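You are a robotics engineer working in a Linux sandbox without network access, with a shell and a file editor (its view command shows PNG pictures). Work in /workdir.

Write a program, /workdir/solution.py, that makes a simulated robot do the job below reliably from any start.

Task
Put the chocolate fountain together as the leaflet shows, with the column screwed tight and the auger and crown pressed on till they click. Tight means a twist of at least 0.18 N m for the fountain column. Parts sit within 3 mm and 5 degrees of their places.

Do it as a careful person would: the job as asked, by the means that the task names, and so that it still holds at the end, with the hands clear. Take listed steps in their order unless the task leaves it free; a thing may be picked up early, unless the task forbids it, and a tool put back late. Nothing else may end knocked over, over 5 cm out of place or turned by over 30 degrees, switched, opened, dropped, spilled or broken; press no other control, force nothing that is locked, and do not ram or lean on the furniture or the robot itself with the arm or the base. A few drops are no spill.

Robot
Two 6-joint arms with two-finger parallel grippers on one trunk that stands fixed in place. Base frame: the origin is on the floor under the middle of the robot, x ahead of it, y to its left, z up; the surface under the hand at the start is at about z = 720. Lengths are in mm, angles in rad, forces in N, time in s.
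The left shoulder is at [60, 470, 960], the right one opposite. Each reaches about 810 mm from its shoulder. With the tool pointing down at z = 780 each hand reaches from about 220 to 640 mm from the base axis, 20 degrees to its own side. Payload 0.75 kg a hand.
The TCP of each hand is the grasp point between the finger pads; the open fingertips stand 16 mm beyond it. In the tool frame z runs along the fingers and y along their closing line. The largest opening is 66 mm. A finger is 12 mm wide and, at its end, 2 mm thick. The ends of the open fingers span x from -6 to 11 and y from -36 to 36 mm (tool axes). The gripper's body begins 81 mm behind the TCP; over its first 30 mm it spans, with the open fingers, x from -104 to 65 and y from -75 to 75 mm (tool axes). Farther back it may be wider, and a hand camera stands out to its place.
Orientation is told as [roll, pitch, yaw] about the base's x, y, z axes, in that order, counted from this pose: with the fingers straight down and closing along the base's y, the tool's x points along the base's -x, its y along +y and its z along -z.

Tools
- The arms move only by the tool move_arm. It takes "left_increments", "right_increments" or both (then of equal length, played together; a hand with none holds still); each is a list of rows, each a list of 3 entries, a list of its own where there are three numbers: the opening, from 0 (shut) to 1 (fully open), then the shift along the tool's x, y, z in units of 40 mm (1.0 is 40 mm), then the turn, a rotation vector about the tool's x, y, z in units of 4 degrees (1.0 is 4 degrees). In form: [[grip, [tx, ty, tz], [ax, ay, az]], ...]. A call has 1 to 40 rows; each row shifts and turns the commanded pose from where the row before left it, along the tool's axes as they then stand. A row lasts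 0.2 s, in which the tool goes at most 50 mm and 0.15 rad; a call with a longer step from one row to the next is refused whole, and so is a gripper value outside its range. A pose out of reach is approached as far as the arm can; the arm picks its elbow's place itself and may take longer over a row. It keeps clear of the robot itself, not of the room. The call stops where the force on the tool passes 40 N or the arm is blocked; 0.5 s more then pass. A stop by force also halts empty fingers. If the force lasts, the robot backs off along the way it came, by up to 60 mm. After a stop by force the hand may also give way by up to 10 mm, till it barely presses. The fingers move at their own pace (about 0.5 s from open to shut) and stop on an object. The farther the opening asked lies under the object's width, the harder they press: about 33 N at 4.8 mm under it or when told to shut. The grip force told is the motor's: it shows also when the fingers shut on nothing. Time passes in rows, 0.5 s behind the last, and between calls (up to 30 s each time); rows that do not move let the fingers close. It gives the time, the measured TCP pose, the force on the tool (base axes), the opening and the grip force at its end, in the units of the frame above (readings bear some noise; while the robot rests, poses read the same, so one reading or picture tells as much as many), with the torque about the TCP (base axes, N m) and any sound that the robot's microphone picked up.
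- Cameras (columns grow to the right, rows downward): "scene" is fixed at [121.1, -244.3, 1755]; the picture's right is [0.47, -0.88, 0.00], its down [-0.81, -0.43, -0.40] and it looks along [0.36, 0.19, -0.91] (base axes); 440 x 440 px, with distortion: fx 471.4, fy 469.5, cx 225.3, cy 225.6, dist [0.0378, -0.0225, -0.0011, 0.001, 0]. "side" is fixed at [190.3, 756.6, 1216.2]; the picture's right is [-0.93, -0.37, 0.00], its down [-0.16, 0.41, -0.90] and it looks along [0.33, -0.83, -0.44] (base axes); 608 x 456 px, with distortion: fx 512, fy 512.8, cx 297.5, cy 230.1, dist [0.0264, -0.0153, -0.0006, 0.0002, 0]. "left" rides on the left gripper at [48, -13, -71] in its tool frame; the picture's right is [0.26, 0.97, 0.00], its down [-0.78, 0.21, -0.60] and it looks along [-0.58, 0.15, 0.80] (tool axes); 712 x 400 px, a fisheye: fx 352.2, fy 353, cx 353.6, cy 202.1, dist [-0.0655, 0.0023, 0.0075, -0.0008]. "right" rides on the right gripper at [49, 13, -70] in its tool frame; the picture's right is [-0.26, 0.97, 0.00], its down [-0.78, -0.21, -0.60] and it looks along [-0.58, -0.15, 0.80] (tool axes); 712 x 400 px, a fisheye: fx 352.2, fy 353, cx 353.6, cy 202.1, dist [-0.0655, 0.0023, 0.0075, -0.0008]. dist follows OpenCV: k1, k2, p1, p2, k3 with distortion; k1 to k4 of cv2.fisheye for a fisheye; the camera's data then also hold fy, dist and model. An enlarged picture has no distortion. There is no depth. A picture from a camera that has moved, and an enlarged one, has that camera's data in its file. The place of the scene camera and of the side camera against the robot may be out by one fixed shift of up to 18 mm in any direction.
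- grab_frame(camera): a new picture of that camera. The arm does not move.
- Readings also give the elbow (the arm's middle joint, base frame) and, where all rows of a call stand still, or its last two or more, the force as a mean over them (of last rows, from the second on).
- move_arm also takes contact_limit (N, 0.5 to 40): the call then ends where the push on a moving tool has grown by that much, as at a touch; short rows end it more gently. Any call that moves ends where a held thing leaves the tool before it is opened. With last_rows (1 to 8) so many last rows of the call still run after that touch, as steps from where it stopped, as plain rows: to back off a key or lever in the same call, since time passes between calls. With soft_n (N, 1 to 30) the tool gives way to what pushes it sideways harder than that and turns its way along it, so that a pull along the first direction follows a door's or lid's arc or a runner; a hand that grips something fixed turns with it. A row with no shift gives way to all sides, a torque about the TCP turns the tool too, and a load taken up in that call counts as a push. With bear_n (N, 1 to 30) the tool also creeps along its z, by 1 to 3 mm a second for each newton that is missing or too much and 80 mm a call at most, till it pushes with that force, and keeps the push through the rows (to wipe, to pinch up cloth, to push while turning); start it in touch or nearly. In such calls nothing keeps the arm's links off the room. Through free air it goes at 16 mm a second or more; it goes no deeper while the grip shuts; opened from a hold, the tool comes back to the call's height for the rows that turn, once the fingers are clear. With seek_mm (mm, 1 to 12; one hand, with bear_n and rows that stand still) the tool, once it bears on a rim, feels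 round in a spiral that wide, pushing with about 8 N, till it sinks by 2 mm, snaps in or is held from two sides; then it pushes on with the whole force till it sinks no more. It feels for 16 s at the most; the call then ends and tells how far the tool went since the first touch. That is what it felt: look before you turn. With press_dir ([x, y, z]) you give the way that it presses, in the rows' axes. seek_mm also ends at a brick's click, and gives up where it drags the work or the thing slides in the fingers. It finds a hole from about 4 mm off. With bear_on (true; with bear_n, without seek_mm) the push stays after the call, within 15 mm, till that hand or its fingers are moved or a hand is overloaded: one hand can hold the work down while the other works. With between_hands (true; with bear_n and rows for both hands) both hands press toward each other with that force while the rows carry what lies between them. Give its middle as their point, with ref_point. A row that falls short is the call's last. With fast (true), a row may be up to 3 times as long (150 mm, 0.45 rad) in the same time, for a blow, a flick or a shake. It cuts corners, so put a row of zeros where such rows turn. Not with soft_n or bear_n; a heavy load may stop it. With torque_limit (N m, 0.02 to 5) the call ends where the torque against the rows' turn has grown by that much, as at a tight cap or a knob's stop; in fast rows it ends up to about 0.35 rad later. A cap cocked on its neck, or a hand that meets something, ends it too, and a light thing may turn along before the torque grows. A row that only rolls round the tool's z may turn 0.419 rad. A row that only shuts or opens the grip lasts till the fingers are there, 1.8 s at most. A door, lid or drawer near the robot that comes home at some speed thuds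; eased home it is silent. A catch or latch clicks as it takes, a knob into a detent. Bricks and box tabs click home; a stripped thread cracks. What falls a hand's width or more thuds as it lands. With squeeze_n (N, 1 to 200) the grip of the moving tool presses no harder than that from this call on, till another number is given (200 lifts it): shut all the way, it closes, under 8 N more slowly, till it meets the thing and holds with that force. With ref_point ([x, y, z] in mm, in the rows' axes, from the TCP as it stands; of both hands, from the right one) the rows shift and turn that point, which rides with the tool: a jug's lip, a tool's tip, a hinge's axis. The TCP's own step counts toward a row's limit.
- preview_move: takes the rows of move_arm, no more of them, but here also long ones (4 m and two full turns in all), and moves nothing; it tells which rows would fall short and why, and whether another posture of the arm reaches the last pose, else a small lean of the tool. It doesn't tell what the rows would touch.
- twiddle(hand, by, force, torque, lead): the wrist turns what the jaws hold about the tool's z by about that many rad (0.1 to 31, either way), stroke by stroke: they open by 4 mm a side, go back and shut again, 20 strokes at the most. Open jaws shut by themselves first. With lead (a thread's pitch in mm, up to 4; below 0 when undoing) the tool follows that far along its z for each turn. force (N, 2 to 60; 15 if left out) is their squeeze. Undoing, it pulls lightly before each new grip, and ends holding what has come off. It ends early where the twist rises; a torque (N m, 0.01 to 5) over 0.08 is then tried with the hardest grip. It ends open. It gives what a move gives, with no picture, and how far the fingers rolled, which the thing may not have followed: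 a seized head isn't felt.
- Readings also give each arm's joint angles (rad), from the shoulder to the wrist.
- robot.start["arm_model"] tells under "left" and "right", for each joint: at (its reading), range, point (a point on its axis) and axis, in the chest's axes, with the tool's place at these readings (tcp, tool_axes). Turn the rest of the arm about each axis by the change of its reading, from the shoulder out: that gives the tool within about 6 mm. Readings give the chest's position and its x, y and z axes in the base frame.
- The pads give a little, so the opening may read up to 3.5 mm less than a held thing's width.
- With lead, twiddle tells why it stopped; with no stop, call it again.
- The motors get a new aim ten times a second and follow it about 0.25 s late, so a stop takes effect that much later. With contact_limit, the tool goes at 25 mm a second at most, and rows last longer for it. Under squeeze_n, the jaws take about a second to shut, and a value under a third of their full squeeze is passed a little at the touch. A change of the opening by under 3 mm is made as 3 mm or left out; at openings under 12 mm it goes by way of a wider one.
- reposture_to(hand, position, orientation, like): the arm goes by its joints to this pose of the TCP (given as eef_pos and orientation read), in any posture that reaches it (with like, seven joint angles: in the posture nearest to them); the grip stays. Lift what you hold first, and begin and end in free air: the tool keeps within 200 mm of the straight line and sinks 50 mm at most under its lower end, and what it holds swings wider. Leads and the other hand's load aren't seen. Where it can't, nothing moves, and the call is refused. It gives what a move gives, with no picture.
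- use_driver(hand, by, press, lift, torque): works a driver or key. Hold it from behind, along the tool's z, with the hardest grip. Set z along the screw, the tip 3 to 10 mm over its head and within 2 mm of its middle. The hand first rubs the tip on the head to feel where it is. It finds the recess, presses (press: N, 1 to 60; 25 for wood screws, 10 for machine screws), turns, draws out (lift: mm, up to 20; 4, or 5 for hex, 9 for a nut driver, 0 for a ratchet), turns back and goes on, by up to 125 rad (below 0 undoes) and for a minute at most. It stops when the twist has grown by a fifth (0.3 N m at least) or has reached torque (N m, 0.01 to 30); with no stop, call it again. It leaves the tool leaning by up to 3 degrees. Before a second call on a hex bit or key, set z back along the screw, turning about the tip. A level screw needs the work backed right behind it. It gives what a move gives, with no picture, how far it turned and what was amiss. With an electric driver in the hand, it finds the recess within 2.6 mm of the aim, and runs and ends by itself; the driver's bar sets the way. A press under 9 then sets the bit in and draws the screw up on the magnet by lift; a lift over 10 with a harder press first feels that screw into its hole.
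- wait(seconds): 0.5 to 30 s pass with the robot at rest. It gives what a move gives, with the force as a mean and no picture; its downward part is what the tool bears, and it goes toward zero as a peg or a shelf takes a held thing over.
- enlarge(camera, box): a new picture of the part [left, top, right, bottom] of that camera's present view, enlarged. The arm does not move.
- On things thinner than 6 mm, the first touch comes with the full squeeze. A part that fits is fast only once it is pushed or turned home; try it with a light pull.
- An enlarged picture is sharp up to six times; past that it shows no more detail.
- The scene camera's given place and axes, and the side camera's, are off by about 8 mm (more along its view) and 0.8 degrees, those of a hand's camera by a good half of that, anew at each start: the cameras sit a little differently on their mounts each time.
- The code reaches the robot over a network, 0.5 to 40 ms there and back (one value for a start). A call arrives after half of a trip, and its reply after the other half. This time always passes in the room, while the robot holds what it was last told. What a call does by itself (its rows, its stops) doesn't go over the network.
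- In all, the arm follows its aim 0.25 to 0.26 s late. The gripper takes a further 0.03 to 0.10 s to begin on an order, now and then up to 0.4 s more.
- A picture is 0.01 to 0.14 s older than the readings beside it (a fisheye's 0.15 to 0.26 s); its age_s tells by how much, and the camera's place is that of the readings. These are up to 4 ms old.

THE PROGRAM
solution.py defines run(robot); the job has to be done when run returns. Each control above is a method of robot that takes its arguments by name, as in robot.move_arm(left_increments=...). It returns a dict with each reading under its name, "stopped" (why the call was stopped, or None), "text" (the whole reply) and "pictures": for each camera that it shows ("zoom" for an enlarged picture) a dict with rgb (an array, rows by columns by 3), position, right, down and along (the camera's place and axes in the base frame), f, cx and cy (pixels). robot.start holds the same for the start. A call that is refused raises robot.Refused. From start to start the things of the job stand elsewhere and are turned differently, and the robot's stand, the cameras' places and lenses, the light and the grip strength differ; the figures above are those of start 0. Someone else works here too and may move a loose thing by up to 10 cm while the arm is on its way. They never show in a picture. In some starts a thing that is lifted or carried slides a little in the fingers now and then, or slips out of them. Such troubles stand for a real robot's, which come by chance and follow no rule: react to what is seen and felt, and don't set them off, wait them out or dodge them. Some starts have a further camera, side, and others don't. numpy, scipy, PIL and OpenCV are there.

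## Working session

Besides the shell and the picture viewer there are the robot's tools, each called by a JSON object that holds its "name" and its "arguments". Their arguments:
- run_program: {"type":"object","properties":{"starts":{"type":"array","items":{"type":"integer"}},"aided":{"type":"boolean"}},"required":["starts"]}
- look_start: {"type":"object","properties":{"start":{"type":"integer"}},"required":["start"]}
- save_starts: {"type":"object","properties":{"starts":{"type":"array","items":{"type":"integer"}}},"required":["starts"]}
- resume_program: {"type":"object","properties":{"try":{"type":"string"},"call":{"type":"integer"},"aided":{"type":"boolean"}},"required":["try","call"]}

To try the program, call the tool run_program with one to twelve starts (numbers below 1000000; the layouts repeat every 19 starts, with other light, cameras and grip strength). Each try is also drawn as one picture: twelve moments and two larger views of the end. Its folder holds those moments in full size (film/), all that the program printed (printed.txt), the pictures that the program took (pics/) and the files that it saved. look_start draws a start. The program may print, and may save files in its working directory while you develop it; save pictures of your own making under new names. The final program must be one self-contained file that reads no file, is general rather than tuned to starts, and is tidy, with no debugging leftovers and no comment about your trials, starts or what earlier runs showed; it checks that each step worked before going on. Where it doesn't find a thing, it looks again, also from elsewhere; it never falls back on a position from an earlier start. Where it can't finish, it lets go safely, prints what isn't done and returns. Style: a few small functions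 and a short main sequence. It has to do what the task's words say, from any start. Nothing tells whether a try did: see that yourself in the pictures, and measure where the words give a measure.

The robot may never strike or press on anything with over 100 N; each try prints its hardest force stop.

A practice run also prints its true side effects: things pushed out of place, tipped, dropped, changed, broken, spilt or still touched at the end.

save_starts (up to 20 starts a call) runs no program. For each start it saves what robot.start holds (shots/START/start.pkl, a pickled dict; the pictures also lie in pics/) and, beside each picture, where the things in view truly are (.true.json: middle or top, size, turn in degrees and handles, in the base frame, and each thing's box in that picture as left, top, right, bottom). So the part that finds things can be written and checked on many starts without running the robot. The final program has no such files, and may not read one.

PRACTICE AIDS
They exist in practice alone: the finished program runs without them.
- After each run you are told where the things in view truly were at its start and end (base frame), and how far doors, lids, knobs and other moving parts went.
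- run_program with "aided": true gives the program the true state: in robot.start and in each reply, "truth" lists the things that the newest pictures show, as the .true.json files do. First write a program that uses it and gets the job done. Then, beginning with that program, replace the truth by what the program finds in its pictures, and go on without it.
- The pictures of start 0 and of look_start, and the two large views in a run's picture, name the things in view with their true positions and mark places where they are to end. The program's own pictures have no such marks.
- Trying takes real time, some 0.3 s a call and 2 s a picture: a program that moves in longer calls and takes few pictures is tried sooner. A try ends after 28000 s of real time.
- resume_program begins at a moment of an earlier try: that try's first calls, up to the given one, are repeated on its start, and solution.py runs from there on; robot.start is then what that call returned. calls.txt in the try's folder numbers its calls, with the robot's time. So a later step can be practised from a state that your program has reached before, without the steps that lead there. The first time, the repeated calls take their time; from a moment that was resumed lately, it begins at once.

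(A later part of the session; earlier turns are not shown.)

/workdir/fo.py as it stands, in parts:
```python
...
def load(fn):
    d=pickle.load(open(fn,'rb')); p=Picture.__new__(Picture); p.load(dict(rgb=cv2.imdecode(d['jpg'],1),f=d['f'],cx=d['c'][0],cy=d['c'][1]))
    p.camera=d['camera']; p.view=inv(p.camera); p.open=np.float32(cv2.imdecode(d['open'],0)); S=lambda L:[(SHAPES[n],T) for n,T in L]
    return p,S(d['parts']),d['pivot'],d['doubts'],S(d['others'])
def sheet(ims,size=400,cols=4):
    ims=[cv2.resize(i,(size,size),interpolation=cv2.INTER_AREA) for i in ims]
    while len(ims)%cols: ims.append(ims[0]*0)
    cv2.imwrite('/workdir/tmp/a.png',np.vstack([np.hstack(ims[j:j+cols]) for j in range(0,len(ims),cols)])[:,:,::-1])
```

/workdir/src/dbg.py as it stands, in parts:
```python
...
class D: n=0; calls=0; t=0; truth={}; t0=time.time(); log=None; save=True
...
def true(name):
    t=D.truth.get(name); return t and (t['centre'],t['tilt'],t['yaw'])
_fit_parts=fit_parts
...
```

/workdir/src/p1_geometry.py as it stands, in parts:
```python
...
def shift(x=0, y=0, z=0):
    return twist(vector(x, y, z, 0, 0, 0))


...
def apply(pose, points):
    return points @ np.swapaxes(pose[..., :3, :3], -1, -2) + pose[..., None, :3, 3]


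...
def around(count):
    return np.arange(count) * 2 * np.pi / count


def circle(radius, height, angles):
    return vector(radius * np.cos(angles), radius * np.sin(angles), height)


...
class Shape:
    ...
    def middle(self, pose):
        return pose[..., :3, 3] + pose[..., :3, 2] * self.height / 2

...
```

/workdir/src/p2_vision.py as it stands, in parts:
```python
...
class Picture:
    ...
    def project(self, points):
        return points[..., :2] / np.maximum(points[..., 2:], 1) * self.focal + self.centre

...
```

```bash
cd /workdir; cat src/dbg.py src/dbg2.py; cat lg mkd rs ed.py fo.py sh.py; ./lg 021_start19 . 80 | grep -v sink
```

```text
# ---- dev hooks
import pickle, time, os, sys
np.set_printoptions(precision=2,suppress=True,linewidth=200)
NAMES={'fountain base':'base','fountain basin':'basin','large fountain tier':'large tier','middle fountain tier':'middle tier','small fountain tier':'small tier','fountain auger':'auger','fountain column':'column','fountain crown':'crown'}
class D: n=0; calls=0; t=0; truth={}; t0=time.time(); log=None; save=True
def log(*a):
    if D.log is None: D.log=open('log.txt','w') if D.save else sys.stdout
    print('[%d %.0fs]'%(D.calls,D.t),*a,file=D.log,flush=True)
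def overlay(pic,things,others=()):
    im=(pic.rgb*(.7+.3*pic.open[...,None])).astype(np.uint8); im[...,2][pic.open<.5]+=50
    for (s,T),e in zip(things,outlines(things,others)):
        for u in pic.project(apply(T,e[0])): cv2.circle(im,tuple(np.round(np.clip(u,-9,9999)*16).astype(int)),20,(0,90,255),-1,cv2.LINE_AA,4)
    return im
_fit=fit
def fit(picture,scene,mean,cov,others=()):
    x,S,m=_fit(picture,scene,mean,cov,others); D.n+=1
    nm='+'.join(next((k for k,v in SHAPES.items() if v is s),'fingers').split()[0] for s,_ in scene(x))
    if D.save: cv2.imwrite('f%03d.jpg'%D.n,overlay(picture,scene(x),others)[:,:,::-1],[1,80])
    else: D.last=overlay(picture,scene(x),others)
    log('  fit',D.n,nm,'m=%.2f'%m,'z=%.1f'%np.sqrt((x-mean)@inv(cov)@(x-mean)),*(((x[:6]*[1,1,1,57.3,57.3,57.3]).round(1),'+-',(np.sqrt(np.diag(S))[:6]*[1,1,1,57.3,57.3,57.3])[:5].round(1)) if len(x)==7 else ()))
    return x,S,m
class Spy:
    def __init__(s,robot):
        s.r=robot; s.start=robot.start; s.Refused=robot.Refused; s.note(robot.start)
    def note(s,r):
        D.t=r.get('t',D.t)
        for t in r.get('truth',[]):
            if t['name'] in NAMES: D.truth[NAMES[t['name']]]=t
        ex={k:v for k,v in r.items() if not k.startswith(('left_','right_','chest','left joints','right joints','stops so')) and k not in('t','text','pictures','truth','arm_model') and v}
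        if ex: log('  >>',ex)
    def __getattr__(s,n):
        def f(**k):
            D.calls+=1; r=getattr(s.r,n)(**k); s.note(r); return r
        return f
def true(name):
    t=D.truth.get(name); return t and (t['centre'],t['tilt'],t['yaw'])
_fit_parts=fit_parts
def fit_parts(picture,parts,pivot,doubts,others=()):
    nm=lambda L:[(next(k for k,v in SHAPES.items() if v is s),T) for s,T in L]
    r=_fit_parts(picture,parts,pivot,doubts,others)
    if D.save: pickle.dump(dict(jpg=cv2.imencode('.jpg',picture.rgb,[1,95])[1],open=cv2.imencode('.png',np.uint8(picture.open))[1],f=picture.focal,c=picture.centre,camera=picture.camera,parts=nm(parts),pivot=pivot,doubts=doubts,others=nm(others),r=r),open('f%03d.pkl'%D.n,'wb'))
    return r
import zlib,base64
def checkpoint(bench):
    st0=bench.robot.start; A=[{k:v for k,v in a.__dict__.items() if k not in('robot','reading')} for a in bench.arms]
    B={k:v for k,v in bench.__dict__.items() if k not in('robot','arms','clutter','bare')}
    lens={n:{**p,'rgb':p['rgb']*0} for n,p in st0['pictures'].items()}
    rd=bench.robot.wait(seconds=.5); rd={k:v for k,v in rd.items() if k!='pictures'}
    open('ck%d.txt'%D.calls,'wb').write(base64.b64encode(zlib.compress(pickle.dumps((A,B,bench.clutter.data,np.uint8(np.clip(bench.bare,0,255)),lens,rd,D.calls,D.n))))); log('CHECKPOINT',bench.built[-1])
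def restore(robot,blob):
    A,B,cl,bare,lens,rd,D.calls,D.n=pickle.loads(zlib.decompress(base64.b64decode(blob)))
    robot.start={**rd,'pictures':lens}; b=Bench.__new__(Bench); b.__dict__.update(B,robot=robot,clutter=cKDTree(cl),bare=np.float32(bare),arms=[])
    for d in A: a=Arm.__new__(Arm); a.__dict__.update(d,robot=robot,reading=rd); b.arms.append(a)
    return b
def wrap(name,after=None,before=None,cls=None):
    f=getattr(cls,name) if cls else globals()[name]
    def g(*a,**k):
        if before: before(*a)
        try: r=f(*a,**k)
        except Mishap as e:
            if not hasattr(e,'told'): e.told=1; log('MISHAP',name,str(e)[:110])
            raise
        if after: after(r,*a)
        return r
    g.__name__=name
    if cls: setattr(cls,name,g)
    else: globals()[name]=g
def rel(n):
    try: return np.subtract(true(n)[0],[*true('base')[0][:2],720+SEATS[n]+SHAPES[n].height/2]).round(),true(n)[1]
    except Exception: return ()
D.goal=None
def _tr(a,*_):
    if D.goal is not None:
        o=a.outward(D.goal); off=a.load_pose[:3,3]-D.goal; log('   sink',np.r_[off@o,off@np.cross([0,0,1],o),off[2],(a.read_pose()-a.command)[2,3]].round(1),a.reading[a.name+'_ft_force'][2])
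wrap('nudge',before=_tr,cls=Arm)
def _sk(r,a,g,s): _tr(a); D.goal=None; log('sunk',a.load,(a.load_pose[:3,3]-g).round(1))
wrap('sink',_sk,lambda a,g,s:setattr(D,'goal',g),Arm)
wrap('bear',lambda r,a,f,*_:a.load and log('bear',f,a.reading[a.name+'_ft_force'],a.load_pose[2,3].round(1),a.clicked),cls=Arm)
wrap('survey',lambda r,b:log('survey lost',b.lost),cls=Bench)
wrap('plan',lambda r,b,n:log('PLAN',n,r[0].arm.name,round(r[0].cost,2),r[1],'tilt',round(180-lean(r[0].grasp)/DEG),'w',r[0].width))
wrap('take',lambda r,b,n,l:log('held',n,(untwist(l.grasp@l.arm.held)*[1,1,1,57.3,57.3,57.3]).round(1),l.arm.opening,l.arm.reading[l.arm.name+'_grip_force']))
def _sl(r,b,a):
    x=untwist(inv(D.h)@a.held)*[1,1,1,57.3,57.3,0]
    if norm(x)>4: log('SLID',a.load,x.round(1))
wrap('see_load',_sl,lambda b,a:setattr(D,'h',a.held))
wrap('hover',lambda r,b,a,p,h:log('hover',a.load,h,*rel(a.load)))
wrap('pass_edge',lambda r,b,a,p,h:log('passed',a.load,h,*rel(a.load)))
wrap('fit_on',lambda r,b,a,s:log('FITTED',D.nm,D.nm in b.built,b.off_seat(D.nm).round(1),round(lean(b.poses[D.nm])/DEG,1),*rel(D.nm)),lambda b,a,s:setattr(D,'nm',a.load))
wrap('best_stroke',lambda r,b:log('SCREW',r[0].arm.name,round(r[0].cost,2),'tilt',round(180-lean(r[0].grasp)/DEG),round(r[1]/DEG)))
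wrap('stroke',lambda r,a,p,g,s,t,T:log('stroke',round(t/DEG),r,*np.int32(np.array(T[D.k:])*100),'o',a.opening),lambda a,p,g,s,t,T:setattr(D,'k',len(T)))
wrap('thread_left',lambda r,b,a:log('left',round(r,1),true('column') and (true('column')[0][2],(true('column')[2]-true('base')[2])%360,true('base'))))
for n_ in ('put_on','screw_tight'): wrap(n_,before=lambda b,*_:checkpoint(b))
for n_ in ('clear_hands','prepare','make_room','look_for','calibrate','set_down','reach_for','carry'): wrap(n_)
_run=run
def run(robot):
    robot=Spy(robot)
    if 'BLOB' in globals():
        b=restore(robot,BLOB); globals().update(Bench=lambda r:b,prepare=lambda b:0,make_room=lambda b,n:0)
        if 'large tier' in b.built or globals().get('SCREWED'): globals().update(screw_tight=lambda b,t:0)
    _run(robot); log('END',*[(n.split()[0],*rel(n)) for n in EDGES])
#!/bin/bash
# lg RUN pattern [n]: compact log from the first line matching pattern
sed -n "/$2/,\$p" runs/$1*/log.txt | sed -E 's/ +/ /g; s/\.0([],)])/\1/g; s/\[ /[/g; s/ \]/]/g; s/, /,/g; s/ \+- \[[^]]*\]//' | head -${3:-200}
./mk p1_geometry p2_vision p3_arm p4_bench p5_plan p6_handle p7_main "$@"
#!/bin/bash
# rs RUN N files...: build with checkpoint N of RUN embedded as BLOB
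cd /workdir; echo "BLOB='$(cat runs/$1/ck$2.txt)'" > src/blob.py; shift; shift; ./mk p1_geometry p2_vision p3_arm p4_bench p5_plan p6_handle "$@" blob
F={k:f'/workdir/src/{v}.py' for k,v in dict(g='p1_geometry',v='p2_vision',a='p3_arm',b='p4_bench',p='p5_plan',h='p6_handle',m='p7_main',d='dbg').items()}
def sub(f,a,b):
    f=F.get(f,f); s=open(f).read(); assert s.count(a)==1,(f,a,s.count(a)); open(f,'w').write(s.replace(a,b))
def span(f,a,z,b):
    f=F.get(f,f); s=open(f).read(); assert s.count(a)==1,(f,a,s.count(a)); i=s.index(a); j=s.index(z,i+1) if z else len(s); open(f,'w').write(s[:i]+b+s[j:])
# offline refit of saved fits
for f in ('p1_geometry','p2_vision','dbg'): exec(open(f'/workdir/src/{f}.py').read())
import glob
D.save=False
def load(fn):
    d=pickle.load(open(fn,'rb')); p=Picture.__new__(Picture); p.load(dict(rgb=cv2.imdecode(d['jpg'],1),f=d['f'],cx=d['c'][0],cy=d['c'][1]))
    p.camera=d['camera']; p.view=inv(p.camera); p.open=np.float32(cv2.imdecode(d['open'],0)); S=lambda L:[(SHAPES[n],T) for n,T in L]
    return p,S(d['parts']),d['pivot'],d['doubts'],S(d['others'])
def sheet(ims,size=400,cols=4):
    ims=[cv2.resize(i,(size,size),interpolation=cv2.INTER_AREA) for i in ims]
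    while len(ims)%cols: ims.append(ims[0]*0)
    cv2.imwrite('/workdir/tmp/a.png',np.vstack([np.hstack(ims[j:j+cols]) for j in range(0,len(ims),cols)])[:,:,::-1])
import sys,glob,cv2,numpy as np
# usage: sh.py run_dir size cols n1 n2 ... | a-b
d=glob.glob('/workdir/runs/'+sys.argv[1]+'*')[0] if not sys.argv[1].startswith('/') else sys.argv[1]; size=int(sys.argv[2]); cols=int(sys.argv[3]); ims=[]
for a in sys.argv[4:]:
    ns=range(int(a.split('-')[0]),int(a.split('-')[1])+1) if '-' in a else [int(a)]
    for n in ns:
        im=cv2.imread(f'{d}/f{n:03d}.jpg')
        if im is None: continue
        im=cv2.resize(im,(size,size),interpolation=cv2.INTER_AREA); cv2.putText(im,str(n),(4,18),0,.6,(0,0,255),2); ims.append(im)
while len(ims)%cols: ims.append(ims[0]*0)
cv2.imwrite('/workdir/tmp/a.png',np.vstack([np.hstack(ims[j:j+cols]) for j in range(0,len(ims),cols)]))
[4 13s] fit 1 base m=0.94 z=0.8 [-4. 1.1 8. 0.4 -0.6 0.]
[5 13s] fit 2 basin m=0.97 z=0.7 [-3.2 2.7 5.8 0.2 -0.6 -0.]
[6 13s] fit 3 large m=0.99 z=0.6 [-2.6 0. 6.3 0.2 -0.6 -0.]
[7 13s] fit 4 middle m=0.99 z=0.9 [-5.2 -0.4 9.9 0.3 -0.6 -0.]
[8 13s] fit 5 small m=0.98 z=1.4 [-8.8 -0.3 9.8 0.2 -0.6 -0.]
[9 13s] fit 6 crown m=0.98 z=1.0 [-3.9 -2.5 13.2 0.3 -0.5 -0.]
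[10 13s] fit 7 column m=0.88 z=0.5 [-1.6 2.3 4.9 -0. 0.4 1.5]
[11 13s] fit 8 auger m=0.92 z=0.8 [0.5 2.3 3.6 0.5 -0.4 -0.1]
[11 13s] survey lost []
[14 28s] fit 9 fingers m=0.98 z=1.7
[14 28s] fit 10 base+basin+large+middle+small m=0.95 z=1.3
[17 33s] fit 11 base+basin+large+middle+small m=0.95 z=1.5
[20 40s] fit 12 base+basin+large+middle+small m=0.96 z=0.9
[23 47s] fit 13 base+basin+large+middle+small m=0.94 z=0.6
[26 53s] fit 14 base+basin+large+middle+small m=0.92 z=0.7
[29 60s] fit 15 base+basin+large+middle+small m=0.95 z=0.7
[33 76s] fit 16 fingers m=1.00 z=1.4
[33 76s] fit 17 base+basin+large+middle+small m=0.93 z=2.0
[36 81s] fit 18 base+basin+large+middle+small m=0.96 z=1.0
[39 87s] fit 19 base+basin+large+middle+small m=0.97 z=1.2
[42 95s] fit 20 base+basin+large+middle+small m=0.95 z=0.8
[45 101s] fit 21 base+basin+large+middle+small m=0.93 z=0.6
[48 106s] fit 22 base+basin+large+middle+small m=0.97 z=0.5
[49 112s] PLAN basin right 0.82 True tilt 26 w 3
[49 112s] PLAN auger right 0.34 True tilt 30 w 21
[49 112s] PLAN column right 1.03 True tilt 60 w 42
[49 112s] PLAN large tier right 0.9 True tilt 25 w 51
[49 112s] PLAN middle tier right 2.11 True tilt 46 w 45
[49 112s] PLAN small tier left 2.07 False tilt 0 w 39
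[49 112s] PLAN crown left 1.51 False tilt 0 w 50.8
[50 126s] CHECKPOINT base
[51 126s] fit 23 base m=0.94 z=0.1 [-0. 0. 0. 0.1 -0. -0.]
[52 126s] fit 24 basin m=0.98 z=0.1 [-0. 0.1 0.1 -0. -0. -0.]
[53 126s] fit 25 large m=0.99 z=0.3 [0.2 -0.1 -0.6 -0. 0. 0.]
[54 126s] fit 26 middle m=0.99 z=0.1 [-0. 0. 0.3 -0. 0. -0.]
[55 126s] fit 27 small m=0.98 z=0.1 [-0.1 -0. 0.1 -0. 0. -0.]
[56 126s] fit 28 crown m=0.98 z=0.3 [0. 0. 0.6 0. 0. -0.]
[57 126s] fit 29 column m=0.85 z=0.9 [-0.6 0.2 0.8 0. -1.4 0.7]
[58 126s] fit 30 auger m=0.92 z=0.5 [-0.3 0.2 0.3 0.4 0.5 -0.]
[59 126s] survey lost []
[59 126s] PLAN basin right 0.78 True tilt 26 w 3
[62 134s] fit 31 basin m=0.99 z=0.2 [0.3 -0.4 0.4 -0.1 0. -0.]
[70 145s] fit 32 basin m=1.00 z=0.5 [0.3 -0.6 0.5 -0.1 -0.2 -0.]
[70 145s] fit 33 basin m=1.00 z=0.3 [0.4 -0.8 1.1 -0.3 -0.3 0.1]
[70 145s] fit 34 basin m=1.00 z=0.3 [0.3 -0.8 1.1 -0.3 -0.3 0.]
[70 145s] held basin [-0.3 -1.8 0.5 -0.4 -0.1 0.4] 2.3 32.2
[74 152s] fit 35 basin m=0.99 z=0.2 [-0. -0.1 0.4 -0.3 0. 0.1]
[74 152s] fit 36 basin m=0.99 z=0.2 [-0.1 -0.3 0.7 -0.4 0.1 0.1]
[74 152s] fit 37 basin m=0.99 z=0.2 [-0.2 -0.3 0.8 -0.4 0.1 0.]
[74 152s] hover basin 34 [0. 3. 33.] 0
[76 154s] fit 38 base m=0.62 z=0.2 [0.5 0.1 0.1 0. 0. 0.]
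[76 154s] fit 39 base m=0.62 z=0.3 [-0. -0.1 -0. 0. -0. 0.]
[86 161s] sunk basin [-1.6 -1. -0.2]
[88 162s] fit 40 basin m=0.98 z=0.1 [-0. -0. 0.1 -0.1 0. 0.]
[88 162s] fit 41 basin m=0.98 z=0.1 [-0.1 -0.1 0.4 -0.2 0. 0.]
[88 162s] fit 42 basin m=0.98 z=0.1 [-0.1 -0.2 0.5 -0.2 -0. -0.]
[88 162s] passed basin 16 [-1. 0. 10.] 1
[95 168s] sunk basin [0.3 -0.4 -0.5]
[100 175s] fit 43 base m=0.97 z=0.5 [-0.6 -0.8 0.4 -0. -0. -0.]
[100 175s] fit 44 base m=0.97 z=0.1 [-0. -0. 0. 0. -0. -0.]
[102 176s] fit 45 base+basin m=0.67 z=2.1 [-0.1 -0.5 1.5 0. -0. 0.]
```

```bash
cd /workdir; ./lg 021_start19 "fit 45 " 60 | grep -v sink; for r in 021_start20 021_start27; do echo == $r; ./lg $r . 2000 | grep -E "MISHAP|FITTED|SLID|stroke|left |SCREW|bear|END|>>" | grep -v PLAN; done
```

```text
[102 176s] fit 45 base+basin m=0.67 z=2.1 [-0.1 -0.5 1.5 0. -0. 0.]
[102 176s] FITTED basin True [0.9 0.6 -0.4] 0.8 [1. 1. 0.] 0
[104 184s] CHECKPOINT basin
[105 184s] fit 46 base+basin m=0.88 z=0.5 [-0.3 1.4 -0.3 0. 0. -0.]
[106 184s] fit 47 large m=0.99 z=0.1 [0.1 -0. -0.3 -0. -0. 0.]
[107 184s] fit 48 middle m=0.99 z=0.1 [-0.1 0. 0.1 0. 0. -0.]
[108 184s] fit 49 small m=0.98 z=0.0 [0. 0. -0. -0. 0. 0.]
[109 184s] fit 50 crown m=0.98 z=0.2 [-0.1 -0. 0.4 0. -0. -0.]
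[110 184s] fit 51 column m=0.86 z=0.7 [-0. -2.3 0.6 0. -0.2 -0.6]
[111 184s] fit 52 auger m=0.92 z=0.3 [-0.1 0.1 0.2 0. 0. -0.]
[112 184s] survey lost []
[112 184s] PLAN auger right 0.34 True tilt 30 w 21
[115 193s] fit 53 auger m=0.81 z=2.5 [-3.8 4.6 1.8 0.4 0.5 -0.4]
[115 193s] MISHAP reach_for the auger is not where it was
[117 200s] CHECKPOINT basin
[118 200s] fit 54 base+basin m=0.90 z=0.2 [0.1 -0. -0.2 0. 0. -0.]
[119 200s] fit 55 large m=0.99 z=0.1 [0.1 -0. -0.2 -0. -0. 0.]
[120 200s] fit 56 middle m=0.99 z=0.0 [-0. -0. 0.1 -0. -0. -0.]
[121 200s] fit 57 small m=0.98 z=0.0 [0. -0. -0. 0. -0. 0.]
[122 200s] fit 58 crown m=0.98 z=0.1 [-0.1 -0. 0.2 -0. 0.1 -0.]
[123 200s] fit 59 column m=0.87 z=0.1 [-0. 0.1 0.2 0. -0.1 0.]
[124 200s] fit 60 auger m=0.93 z=0.3 [-0.1 0.1 0.2 0. -0. -0.]
[125 200s] survey lost []
[125 200s] PLAN auger right 0.34 True tilt 30 w 21
[128 209s] fit 61 auger m=0.88 z=2.8 [-4.6 5.2 1.9 0. 0.1 -0.4]
[128 209s] MISHAP reach_for the auger is not where it was
[130 216s] CHECKPOINT basin
[131 216s] fit 62 base+basin m=0.91 z=0.2 [0.1 -0.1 -0.2 0. 0. -0.]
[132 216s] fit 63 large m=0.99 z=0.0 [0. -0. -0.1 -0. 0. 0.]
[133 216s] fit 64 middle m=0.99 z=0.0 [-0. 0. 0. 0. 0. -0.]
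[134 216s] fit 65 small m=0.98 z=0.0 [-0. 0. -0. -0. -0. 0.]
[135 216s] fit 66 crown m=0.98 z=0.1 [-0. -0. 0.2 -0. 0. -0.]
[136 216s] fit 67 column m=0.87 z=0.1 [-0. 0. 0.2 0. -0.1 0.]
[137 216s] fit 68 auger m=0.93 z=0.3 [-0.1 0.1 0.3 0. 0. -0.]
[138 216s] survey lost []
[138 216s] PLAN auger right 0.34 True tilt 30 w 21
[141 224s] fit 69 auger m=0.90 z=1.8 [-4.8 5.2 0.2 -0.3 -0.2 0.]
[141 224s] MISHAP reach_for the auger is not where it was
[143 232s] CHECKPOINT basin
[144 232s] fit 70 base+basin m=0.92 z=0.2 [0. -0. -0.1 0. -0. -0.]
[145 232s] fit 71 large m=0.99 z=0.1 [0. -0. -0.1 -0. -0. 0.]
[146 232s] fit 72 middle m=0.99 z=0.0 [-0. 0. 0. -0. -0. -0.]
[147 232s] fit 73 small m=0.98 z=0.0 [-0. 0. 0. -0. -0. 0.]
[148 232s] fit 74 crown m=0.98 z=0.1 [-0.1 -0. 0.2 0. -0. -0.]
[149 232s] fit 75 column m=0.85 z=0.1 [-0.1 0.1 0.3 -0. 0. -0.]
[150 232s] fit 76 auger m=0.92 z=0.3 [-0.1 0.1 0.2 -0. 0. -0.]
[151 232s] survey lost []
[151 232s] PLAN auger right 0.34 True tilt 30 w 21
[154 240s] fit 77 auger m=0.88 z=2.8 [-4.3 5.1 1.9 0.1 -0. -0.4]
[154 240s] MISHAP reach_for the auger is not where it was
[156 247s] CHECKPOINT basin
[157 247s] fit 78 base+basin m=0.92 z=0.1 [0. -0. -0.1 0. -0. -0.]
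[158 247s] fit 79 large m=0.99 z=0.0 [-0. 0. 0.1 -0. 0. -0.]
[159 247s] fit 80 middle m=0.99 z=0.0 [0. -0. -0. -0. 0. 0.]
[160 247s] fit 81 small m=0.98 z=0.0 [-0. 0. 0. 0. 0. -0.]
[161 247s] fit 82 crown m=0.98 z=0.1 [-0. -0. 0.1 -0. 0. -0.]
[162 247s] fit 83 column m=0.87 z=0.1 [-0. 0. 0.2 0. -0. 0.]
[163 247s] fit 84 auger m=0.92 z=0.3 [-0.1 0.1 0.2 0. -0. -0.]
[164 247s] survey lost []
[164 247s] PLAN auger right 0.34 True tilt 30 w 21
== 021_start20
[105 171s] FITTED basin True [0.4 1.4 0.3] 1.1 [0. 1. 0.] 0
[152 222s] bear 12 [2.9,0.4,4] 790.3 False
[153 224s] bear 6 [3.8,2,6] 788.0 False
[154 225s] bear 5 [3.3,1.3,6.3] 786.3 False
[155 226s] bear 4 [3.5,1.3,10.5] 785.9 False
[156 227s] bear 3 [-0.8,-2.6,11.9] 785.9 False
[157 228s] bear 3 [3.1,1.8,16.5] 785.9 False
[158 229s] bear 3 [4,2.3,20.3] 785.8 False
[159 233s] bear -36 [1.1,0.2,-6.6] 788.0 False
[164 239s] FITTED auger False [-6.3 -4. -7.9] 1.1 [0. 1. 1.] 0
[188 266s] SLID auger [-0. 0. 9.3 0. 0. 0.]
[214 288s] >> {'heard': 'snap'}
[214 288s] bear 12 [-0.1,-1,19.4] 795.6 True
[215 290s] bear -12 [-0.8,0.9,9.3] 795.4 True
[220 296s] FITTED auger True [-0.1 -0.1 0.1] 0.0 [0. 0. 0.] 0
[363 450s] FITTED column True [-0.1 0. 5.5] 0.1 [0. 0. 6.] 0
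[371 458s] SCREW right 1.07 tilt 0 180
[382 476s] left 5.6 (856,45,([301,-309,765],0,-104))
[392 492s] stroke 672 False 8 -1 2 5 1 7 o 29.3
[398 502s] left 4.0 (855,225,([301,-309,765],0,-104))
[408 518s] stroke 485 False -1 3 4 0 0 4 o 29.3
[414 529s] left 2.5 (853,46,([301,-309,765],0,-104))
[424 544s] stroke 305 False 2 -2 6 0 0 -5 o 29.3
[430 555s] left 1.1 (852,226,([301,-309,765],0,-104))
[486 610s] stroke 130 False 5 1 2 1 0 0 4 6 4 9 4 0 6 0 8 1 0 -1 2 3 6 -2 0 4 7 6 0 6 1 -1 1 7 4 4 3 4 10 -2 -3 6 -2 -2 -4 -3 -5 -1 -3 -2 -3 -4 2 -2 o 34.8
[492 620s] left -0.3 (850,54,([301,-309,765],0,-103))
[505 634s] stroke -40 True 2 7 -3 4 8 13 34 38 38 o 29.1
[512 642s] left -0.3 (850,38,([301,-308,765],0,-105))
[587 723s] FITTED large tier True [0.6 -0.3 0.5] 0.0 [0. 0. -0.] 0
[662 799s] FITTED middle tier True [0.8 -0.1 0.4] 0.0 [1. 0. -0.] 0
[746 910s] FITTED small tier True [0.4 0.6 0.5] 0.1 [0. 1. -0.] 0
[787 960s] bear 12 [0.3,0,14.1] 907.9 False
[788 961s] bear 6 [2.3,0.9,20.2] 907.7 False
[789 962s] >> {'heard': 'snap'}
[789 962s] bear 5 [0.7,-0.4,23.8] 906.5 True
[790 965s] bear -23 [-0.6,-0.4,2.8] 906.4 True
[795 970s] FITTED crown True [0.1 0.3 0.1] 0.0 [0. 0. -0.] 0
[798 976s] END ('basin',array([1.,1.,0.]),0) ('auger',array([0.,0.,0.]),0) ('column',array([0.,0.,0.]),0) ('large',array([0.,0.,-0.]),0) ('middle',array([1.,0.,-0.]),0) ('small',array([0.,1.,-0.]),0) ('crown',array([0.,0.,-0.]),0)
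== 021_start27
[103 168s] FITTED basin True [-1. 0.2 0.] 0.8 [-1. 0. 0.] 0
[152 224s] bear 12 [-2,-3.4,6.5] 785.9 False
[153 226s] bear 6 [-0.4,-1.4,13.3] 785.2 False
[154 227s] bear 5 [4.7,3,17.8] 784.9 False
[155 228s] >> {'heard': 'snap'}
[155 228s] bear 4 [3.8,2.5,18.1] 784.4 True
[156 230s] bear -27 [4,3.9,-5.5] 784.5 True
[161 237s] FITTED auger True [-0. -0.1 -0.3] 0.0 [0. 0. 0.] 0
[181 267s] SLID column [-17.2 0.7 4.2 0.5 -0.7 -0.]
[186 280s] SLID column [-5.9 -0.2 0.4 -0.3 3.1 -0.]
[273 349s] FITTED column True [-0.1 0. 5.] 0.1 [0. 0. 6.] 0
[281 358s] SCREW right 1.05 tilt 0 180
[292 377s] left 5.3 (856,114,([384,-165,765],0,0))
[302 392s] stroke 638 False 3 6 11 8 11 10 o 29.1
[308 403s] left 3.9 (855,295,([384,-165,765],0,0))
[318 419s] stroke 466 False 10 9 9 8 10 10 o 29.0
[324 429s] left 2.4 (853,117,([384,-165,765],0,0))
[334 445s] stroke 290 False 10 10 10 5 10 6 o 29.0
[340 456s] left 0.9 (852,297,([384,-165,765],0,0))
[405 519s] stroke 109 False 9 9 7 11 10 6 12 10 9 10 4 8 13 10 2 12 12 11 7 8 6 9 11 5 10 10 3 9 10 8 5 13 16 3 10 8 11 9 13 3 12 6 11 3 12 8 9 5 11 8 13 10 8 8 9 8 11 9 10 10 10 o 29.0
[411 530s] left -0.5 (850,118,([384,-165,765],0,0))
[422 541s] stroke -64 True 7 7 6 21 38 45 52 o 29.1
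[429 549s] left -0.5 (850,108,([383,-165,765],0,-1))
[507 633s] FITTED large tier True [-0.5 0.6 0.3] 0.1 [0. 0. -0.] 0
[586 718s] FITTED middle tier True [-0.6 0.6 0.3] 0.1 [0. 0. -0.] 0
[645 787s] FITTED small tier True [-0.1 -0.1 0.3] 0.2 [0. 0. -0.] 0
[690 851s] bear 12 [-1.9,3.8,12.2] 908.1 False
[691 852s] bear 6 [1.8,-3.1,19.2] 908.1 False
[692 853s] >> {'heard': 'snap'}
[692 853s] bear 5 [6.1,-9.4,24.6] 906.9 True
[693 856s] bear -23 [6.6,-15.3,3] 906.6 True
[698 862s] FITTED crown True [-0.1 -0.5 -0.] 0.0 [0. 0. -0.] 0
[702 872s] END ('basin',array([0.,0.,0.]),0) ('auger',array([0.,0.,0.]),0) ('column',array([0.,0.,0.]),0) ('large',array([0.,0.,-0.]),0) ('middle',array([0.,0.,-0.]),0) ('small',array([0.,0.,-0.]),0) ('crown',array([0.,0.,-0.]),0)
```

```bash
cd /workdir; python3 sh.py 021_start19 500 3 52 53 69; cat runs/021_start19/printed.txt | tail -20; ls runs/021_start19 | grep -v "^f[0-9]"
```

```text
put_on: the auger is not where it was
put_on: the auger is not where it was
put_on: the auger is not where it was
put_on: the auger is not where it was
put_on: the auger is not where it was
put_on: the auger is not where it was
put_on: the auger is not where it was
Not done: auger, column, screwing the column tight, large tier, middle tier, small tier, crown
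calls.txt
ck104.txt
ck117.txt
ck130.txt
ck143.txt
ck156.txt
ck169.txt
ck182.txt
ck50.txt
film
film.png
log.txt
pics
printed.txt
solution.py
```

View /workdir/tmp/a.png

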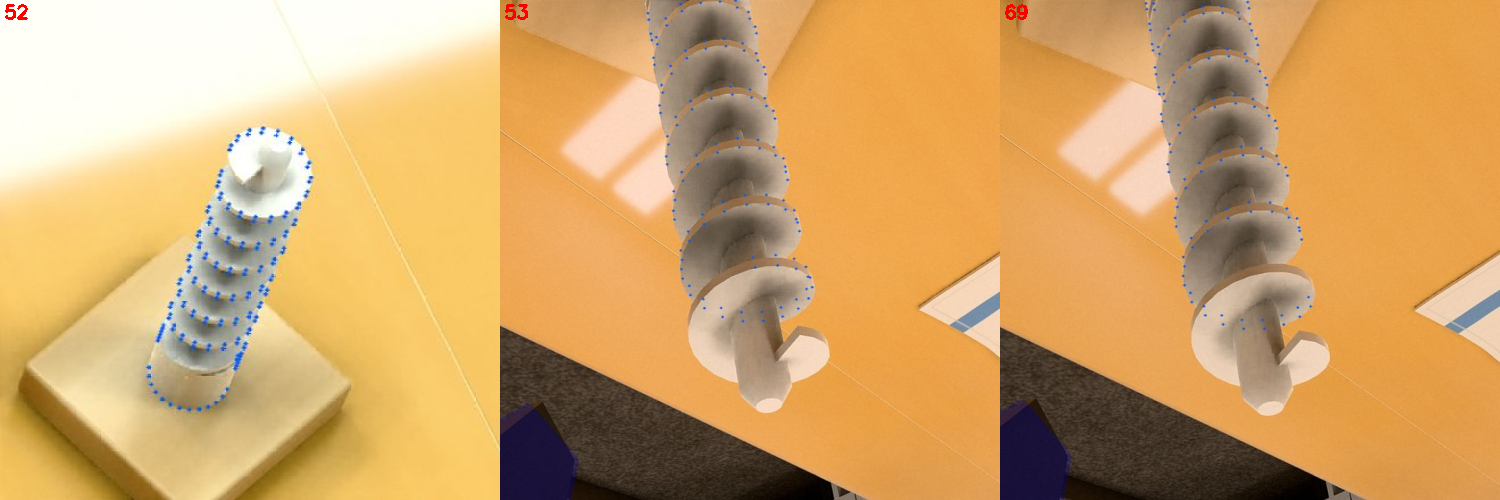

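```bash
cd /workdir; python3 - <<'E'
import json,glob
for s in range(0,19):
    f=glob.glob(f'shots/{s}/pics/*scene*.true.json')
    if not f: f=glob.glob(f'shots/{s}/*scene*.true.json')
    if not f: print(s,'none'); continue
    d=json.load(open(f[0]))
    d=d if isinstance(d,list) else d.get('things',d)
    print(s,[(t['name'],t.get('centre'),t.get('top'),t.get('size'),t.get('tilt')) for t in d if 'auger' in t['name'] or 'peg' in t['name']])
E
ls shots/0 shots/0/pics; ./lg 021_start20 "PLAN auger right.*True" 400 | grep -E "auger" | head -60
```

```text
0 [('fountain auger', [569.0, -385.0, 790.0], None, [21.0, 21.0, 112.0], 0), ('drying peg', [569.0, -385.0, 733.0], None, [60.0, 60.0, 27.0], 0)]
1 [('fountain auger', [574.0, -553.0, 790.0], None, [21.0, 21.0, 112.0], 0), ('drying peg', [574.0, -553.0, 733.0], None, [60.0, 60.0, 27.0], 0)]
2 [('fountain auger', [658.0, -440.0, 790.0], None, [21.0, 21.0, 112.0], 0), ('drying peg', [658.0, -440.0, 733.0], None, [60.0, 60.0, 27.0], 0)]
3 [('fountain auger', [571.0, -144.0, 790.0], None, [21.0, 21.0, 112.0], 0), ('drying peg', [571.0, -144.0, 733.0], None, [60.0, 60.0, 27.0], 0)]
4 [('fountain auger', [741.0, -439.0, 790.0], None, [21.0, 21.0, 112.0], 0)]
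5 [('fountain auger', [654.0, -309.0, 790.0], None, [21.0, 21.0, 112.0], 0)]
6 [('fountain auger', [640.0, -444.0, 790.0], None, [21.0, 21.0, 112.0], 0)]
7 [('fountain auger', [591.0, -315.0, 790.0], None, [21.0, 21.0, 112.0], 0)]
8 [('fountain auger', [616.0, -439.0, 790.0], None, [21.0, 21.0, 112.0], 0)]
9 [('fountain auger', [644.0, -169.0, 790.0], None, [21.0, 21.0, 112.0], 0)]
10 [('fountain auger', [685.0, -384.0, 790.0], None, [21.0, 21.0, 112.0], 0)]
11 [('fountain auger', [543.0, -243.0, 790.0], None, [21.0, 21.0, 112.0], 0), ('drying peg', [543.0, -243.0, 733.0], None, [60.0, 60.0, 27.0], 0)]
12 [('fountain auger', [560.0, -340.0, 790.0], None, [21.0, 21.0, 112.0], 0), ('drying peg', [560.0, -340.0, 733.0], None, [60.0, 60.0, 27.0], 0)]
13 [('fountain auger', [571.0, -399.0, 790.0], None, [21.0, 21.0, 112.0], 0)]
14 [('fountain auger', [566.0, -76.0, 790.0], None, [21.0, 21.0, 112.0], 0), ('drying peg', [566.0, -76.0, 733.0], None, [60.0, 60.0, 27.0], 0)]
15 [('fountain auger', [471.0, -274.0, 790.0], None, [21.0, 21.0, 112.0], 0)]
16 [('fountain auger', [563.0, -459.0, 790.0], None, [21.0, 21.0, 112.0], 0)]
17 [('fountain auger', [690.0, -316.0, 790.0], None, [21.0, 21.0, 112.0], 0)]
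18 [('fountain auger', [661.0, -496.0, 790.0], None, [21.0, 21.0, 112.0], 0)]
shots/0:
pics
start.pkl

shots/0/pics:
000_left.json
000_left.png
000_left.true.json
000_right.json
000_right.png
000_right.true.json
000_scene.json
000_scene.png
000_scene.true.json
000_side.json
000_side.png
000_side.true.json
[51 106s] PLAN auger right 0.0 True tilt 0 w 21
[60 121s] fit 32 auger m=0.84 z=0.3 [-0.2 0.4 0. 0.3 0.3 0.]
[114 177s] fit 55 auger m=0.83 z=0.6 [0.7 -1. 0.2 0. 0. 0.1]
[115 177s] PLAN auger right 0.0 True tilt 0 w 21
[118 185s] fit 56 auger m=0.82 z=0.9 [-1.6 2.2 0.9 -0.2 -0.2 -0.1]
[126 197s] fit 57 auger m=0.80 z=0.4 [0.3 -0. 0.5 -0.1 -0.1 -0.]
[126 197s] fit 58 auger m=0.81 z=0.2 [0.5 -0. 1.2 -0.1 0. -0.]
[126 197s] fit 59 auger m=0.86 z=0.5 [0.4 -0. 3.6 -0. -0.1 0.]
[126 197s] held auger [-0.9 -0.4 -0.8 -0.3 0.3 -0.1] 19.4 27.6
[130 204s] fit 60 auger m=0.79 z=0.2 [0. 0. 0.2 0.1 0.1 -0.]
[130 204s] fit 61 auger m=0.79 z=0.2 [0.2 0. 0.7 0.1 0.2 0.]
[130 204s] fit 62 auger m=0.79 z=0.1 [0.1 -0. 0.7 0.1 0.1 0.]
[130 204s] hover auger 32 [3. 0. 46.] 1
[145 216s] sunk auger [0.4 -0. -1.1]
[147 217s] fit 65 auger m=0.77 z=0.2 [0.1 0. -0. -0. 0.1 0.]
[147 217s] fit 66 auger m=0.80 z=0.2 [0.1 0. -0.3 -0. 0.1 0.]
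[147 217s] fit 67 auger m=0.75 z=0.2 [0.1 0.1 -0.2 -0.1 0.1 -0.]
[147 217s] passed auger 14 [-1. 0. 21.] 1
[151 221s] sunk auger [0.8 0.5 -0.3]
[164 239s] FITTED auger False [-6.3 -4. -7.9] 1.1 [0. 1. 1.] 0
[172 243s] fit 76 auger m=0.78 z=2.0 [5.8 4.4 -0.1 1.1 -0.6 -0.]
[173 243s] PLAN auger right 0.0 True tilt 0 w 21
[176 251s] fit 77 auger m=0.86 z=0.3 [0.5 -0.1 -0.2 -0.2 -0.1 0.1]
[184 262s] fit 78 auger m=0.84 z=0.6 [0.5 -0.5 -0.3 0.7 -0.9 0.1]
[184 262s] fit 79 auger m=0.81 z=0.5 [0.5 -0.4 -1.3 0.7 -0.9 0.1]
[184 262s] fit 80 auger m=0.90 z=0.9 [0.4 -0.5 9.1 0.6 -0.8 0.1]
[184 262s] held auger [1.4 0.4 -0.6 0.4 -0.9 -0.3] 19.2 28.1
[188 266s] fit 81 auger m=0.80 z=0.3 [0. -0. -0.4 -0. 0. 0.]
[188 266s] fit 82 auger m=0.79 z=0.3 [0. 0. -1.5 -0.1 -0. -0.]
[188 266s] fit 83 auger m=0.90 z=0.7 [-0.1 -0. 9.3 -0. 0. -0.]
[188 266s] SLID auger [-0. 0. 9.3 0. 0. 0.]
[192 270s] fit 84 auger m=0.91 z=0.3 [0. 0. 0.1 -0. 0. -0.]
[192 270s] fit 85 auger m=0.89 z=0.3 [-0.1 -0. 0.4 0. 0. -0.]
[192 270s] fit 86 auger m=0.91 z=0.3 [-0.1 -0. 0.4 0. -0. -0.]
[192 270s] hover auger 32 [3. 1. 34.] 1
[206 281s] sunk auger [0.7 0.6 -0.2]
[208 282s] fit 89 auger m=0.90 z=0.3 [-0.1 -0. 0. -0. 0. -0.]
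[208 282s] fit 90 auger m=0.84 z=0.3 [-0. -0. -0.1 -0. -0. -0.]
[208 282s] fit 91 auger m=0.87 z=0.3 [-0.1 -0. 0. -0. 0. -0.]
[208 282s] passed auger 14 [-1. 1. 10.] 1
[213 287s] sunk auger [1. 0.5 -0.]
[220 296s] FITTED auger True [-0.1 -0.1 0.1] 0.0 [0. 0. 0.] 0
[222 302s] CHECKPOINT auger
[223 302s] fit 94 base+basin+auger m=0.91 z=0.5 [-0.2 0.2 0.5 -0. 0. 0.]
[264 359s] fit 104 base+basin+auger m=0.88 z=0.3 [0. 0.1 0.3 -0. 0. 0.]
[288 392s] fit 117 base+basin+auger m=0.88 z=0.7 [-0.5 -0.3 -0.3 -0. 0.1 0.]
[361 448s] fit 122 base+basin+auger m=1.00 z=0.3 [0.2 -0.1 -0.2 -0. -0. -0.]
[366 458s] fit 125 base+basin+auger+column m=0.89 z=0.4 [0.3 0.1 0.4 0. 0. 0.]
[380 475s] fit 131 base+basin+auger m=0.95 z=0.7 [-0.3 -0.2 -0.5 0. -0. 0.]
[396 501s] fit 134 base+basin+auger m=0.94 z=0.5 [0.1 0.3 0. -0. 0. -0.]
[412 527s] fit 137 base+basin+auger m=0.94 z=0.3 [-0. 0. -0.2 -0. 0. 0.]
[428 553s] fit 140 base+basin+auger m=0.95 z=0.2 [0.2 -0.2 -0.1 -0. 0. -0.]
[490 619s] fit 143 base+basin+auger m=0.95 z=0.3 [0.6 0.5 0.2 0. -0. -0.]
[510 640s] fit 146 base+basin+auger m=0.94 z=0.5 [-0.2 1. -0. -0. 0. -0.]
[515 649s] fit 149 base+basin+auger+column m=0.90 z=0.6 [0.1 0.1 0.6 0. 0. 0.]
[537 681s] fit 161 base+basin+auger+column m=0.38 z=0.2 [-0.3 -0.4 -0. 0. -0. 0.]
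[538 681s] fit 162 base+basin+auger+column m=0.91 z=0.5 [-0.1 0.1 0.3 0. 0. 0.]
[555 696s] fit 170 base+basin+auger+column m=0.76 z=0.5 [-0.1 -0.3 -0.5 0. 0. 0.]
```

```bash
cd /workdir; cat > t_aug2.py <<'E'
exec(open('fo.py').read())
ims=[]
for n in (53,69):
    p,parts,pv,db,ot=load(f'runs/021_start19/f{n:03d}.pkl')
    s,T=parts[0]
    eye=np.array([121,-244,1755.]); ray=T[:3,3]-eye; T2=shift(*(ray*14/ray[2]))@T
    ch,m=_fit_parts(p,[(s,T2)],s.middle(T2),np.diag([3,3,.3,.02,.02,.1]),ot)
    P=p.view@ch@T2; im=D.last.copy()
    for r,z in ((2,112),(4,109),(4,104),(4,100)):
        for u in p.project(apply(P,circle(r,z,around(40)))): cv2.circle(im,tuple(np.int32(u*16)),12,(255,0,0),-1,cv2.LINE_AA,4)
    ims.append(im[250:650,150:550])
sheet(ims,700,2)
E
python3 t_aug2.py
```

```text
[0 0s]   fit 1 auger m=0.88 z=1.4 [ 0.9  3.9 -0.  -0.2 -0.2  0. ] +- [0.3 0.2 0.3 0.3 0.3]
[0 0s]   fit 2 auger m=0.94 z=1.3 [ 1.   3.7 -0.  -0.3 -0.2  0.1] +- [0.3 0.2 0.3 0.2 0.3]
```

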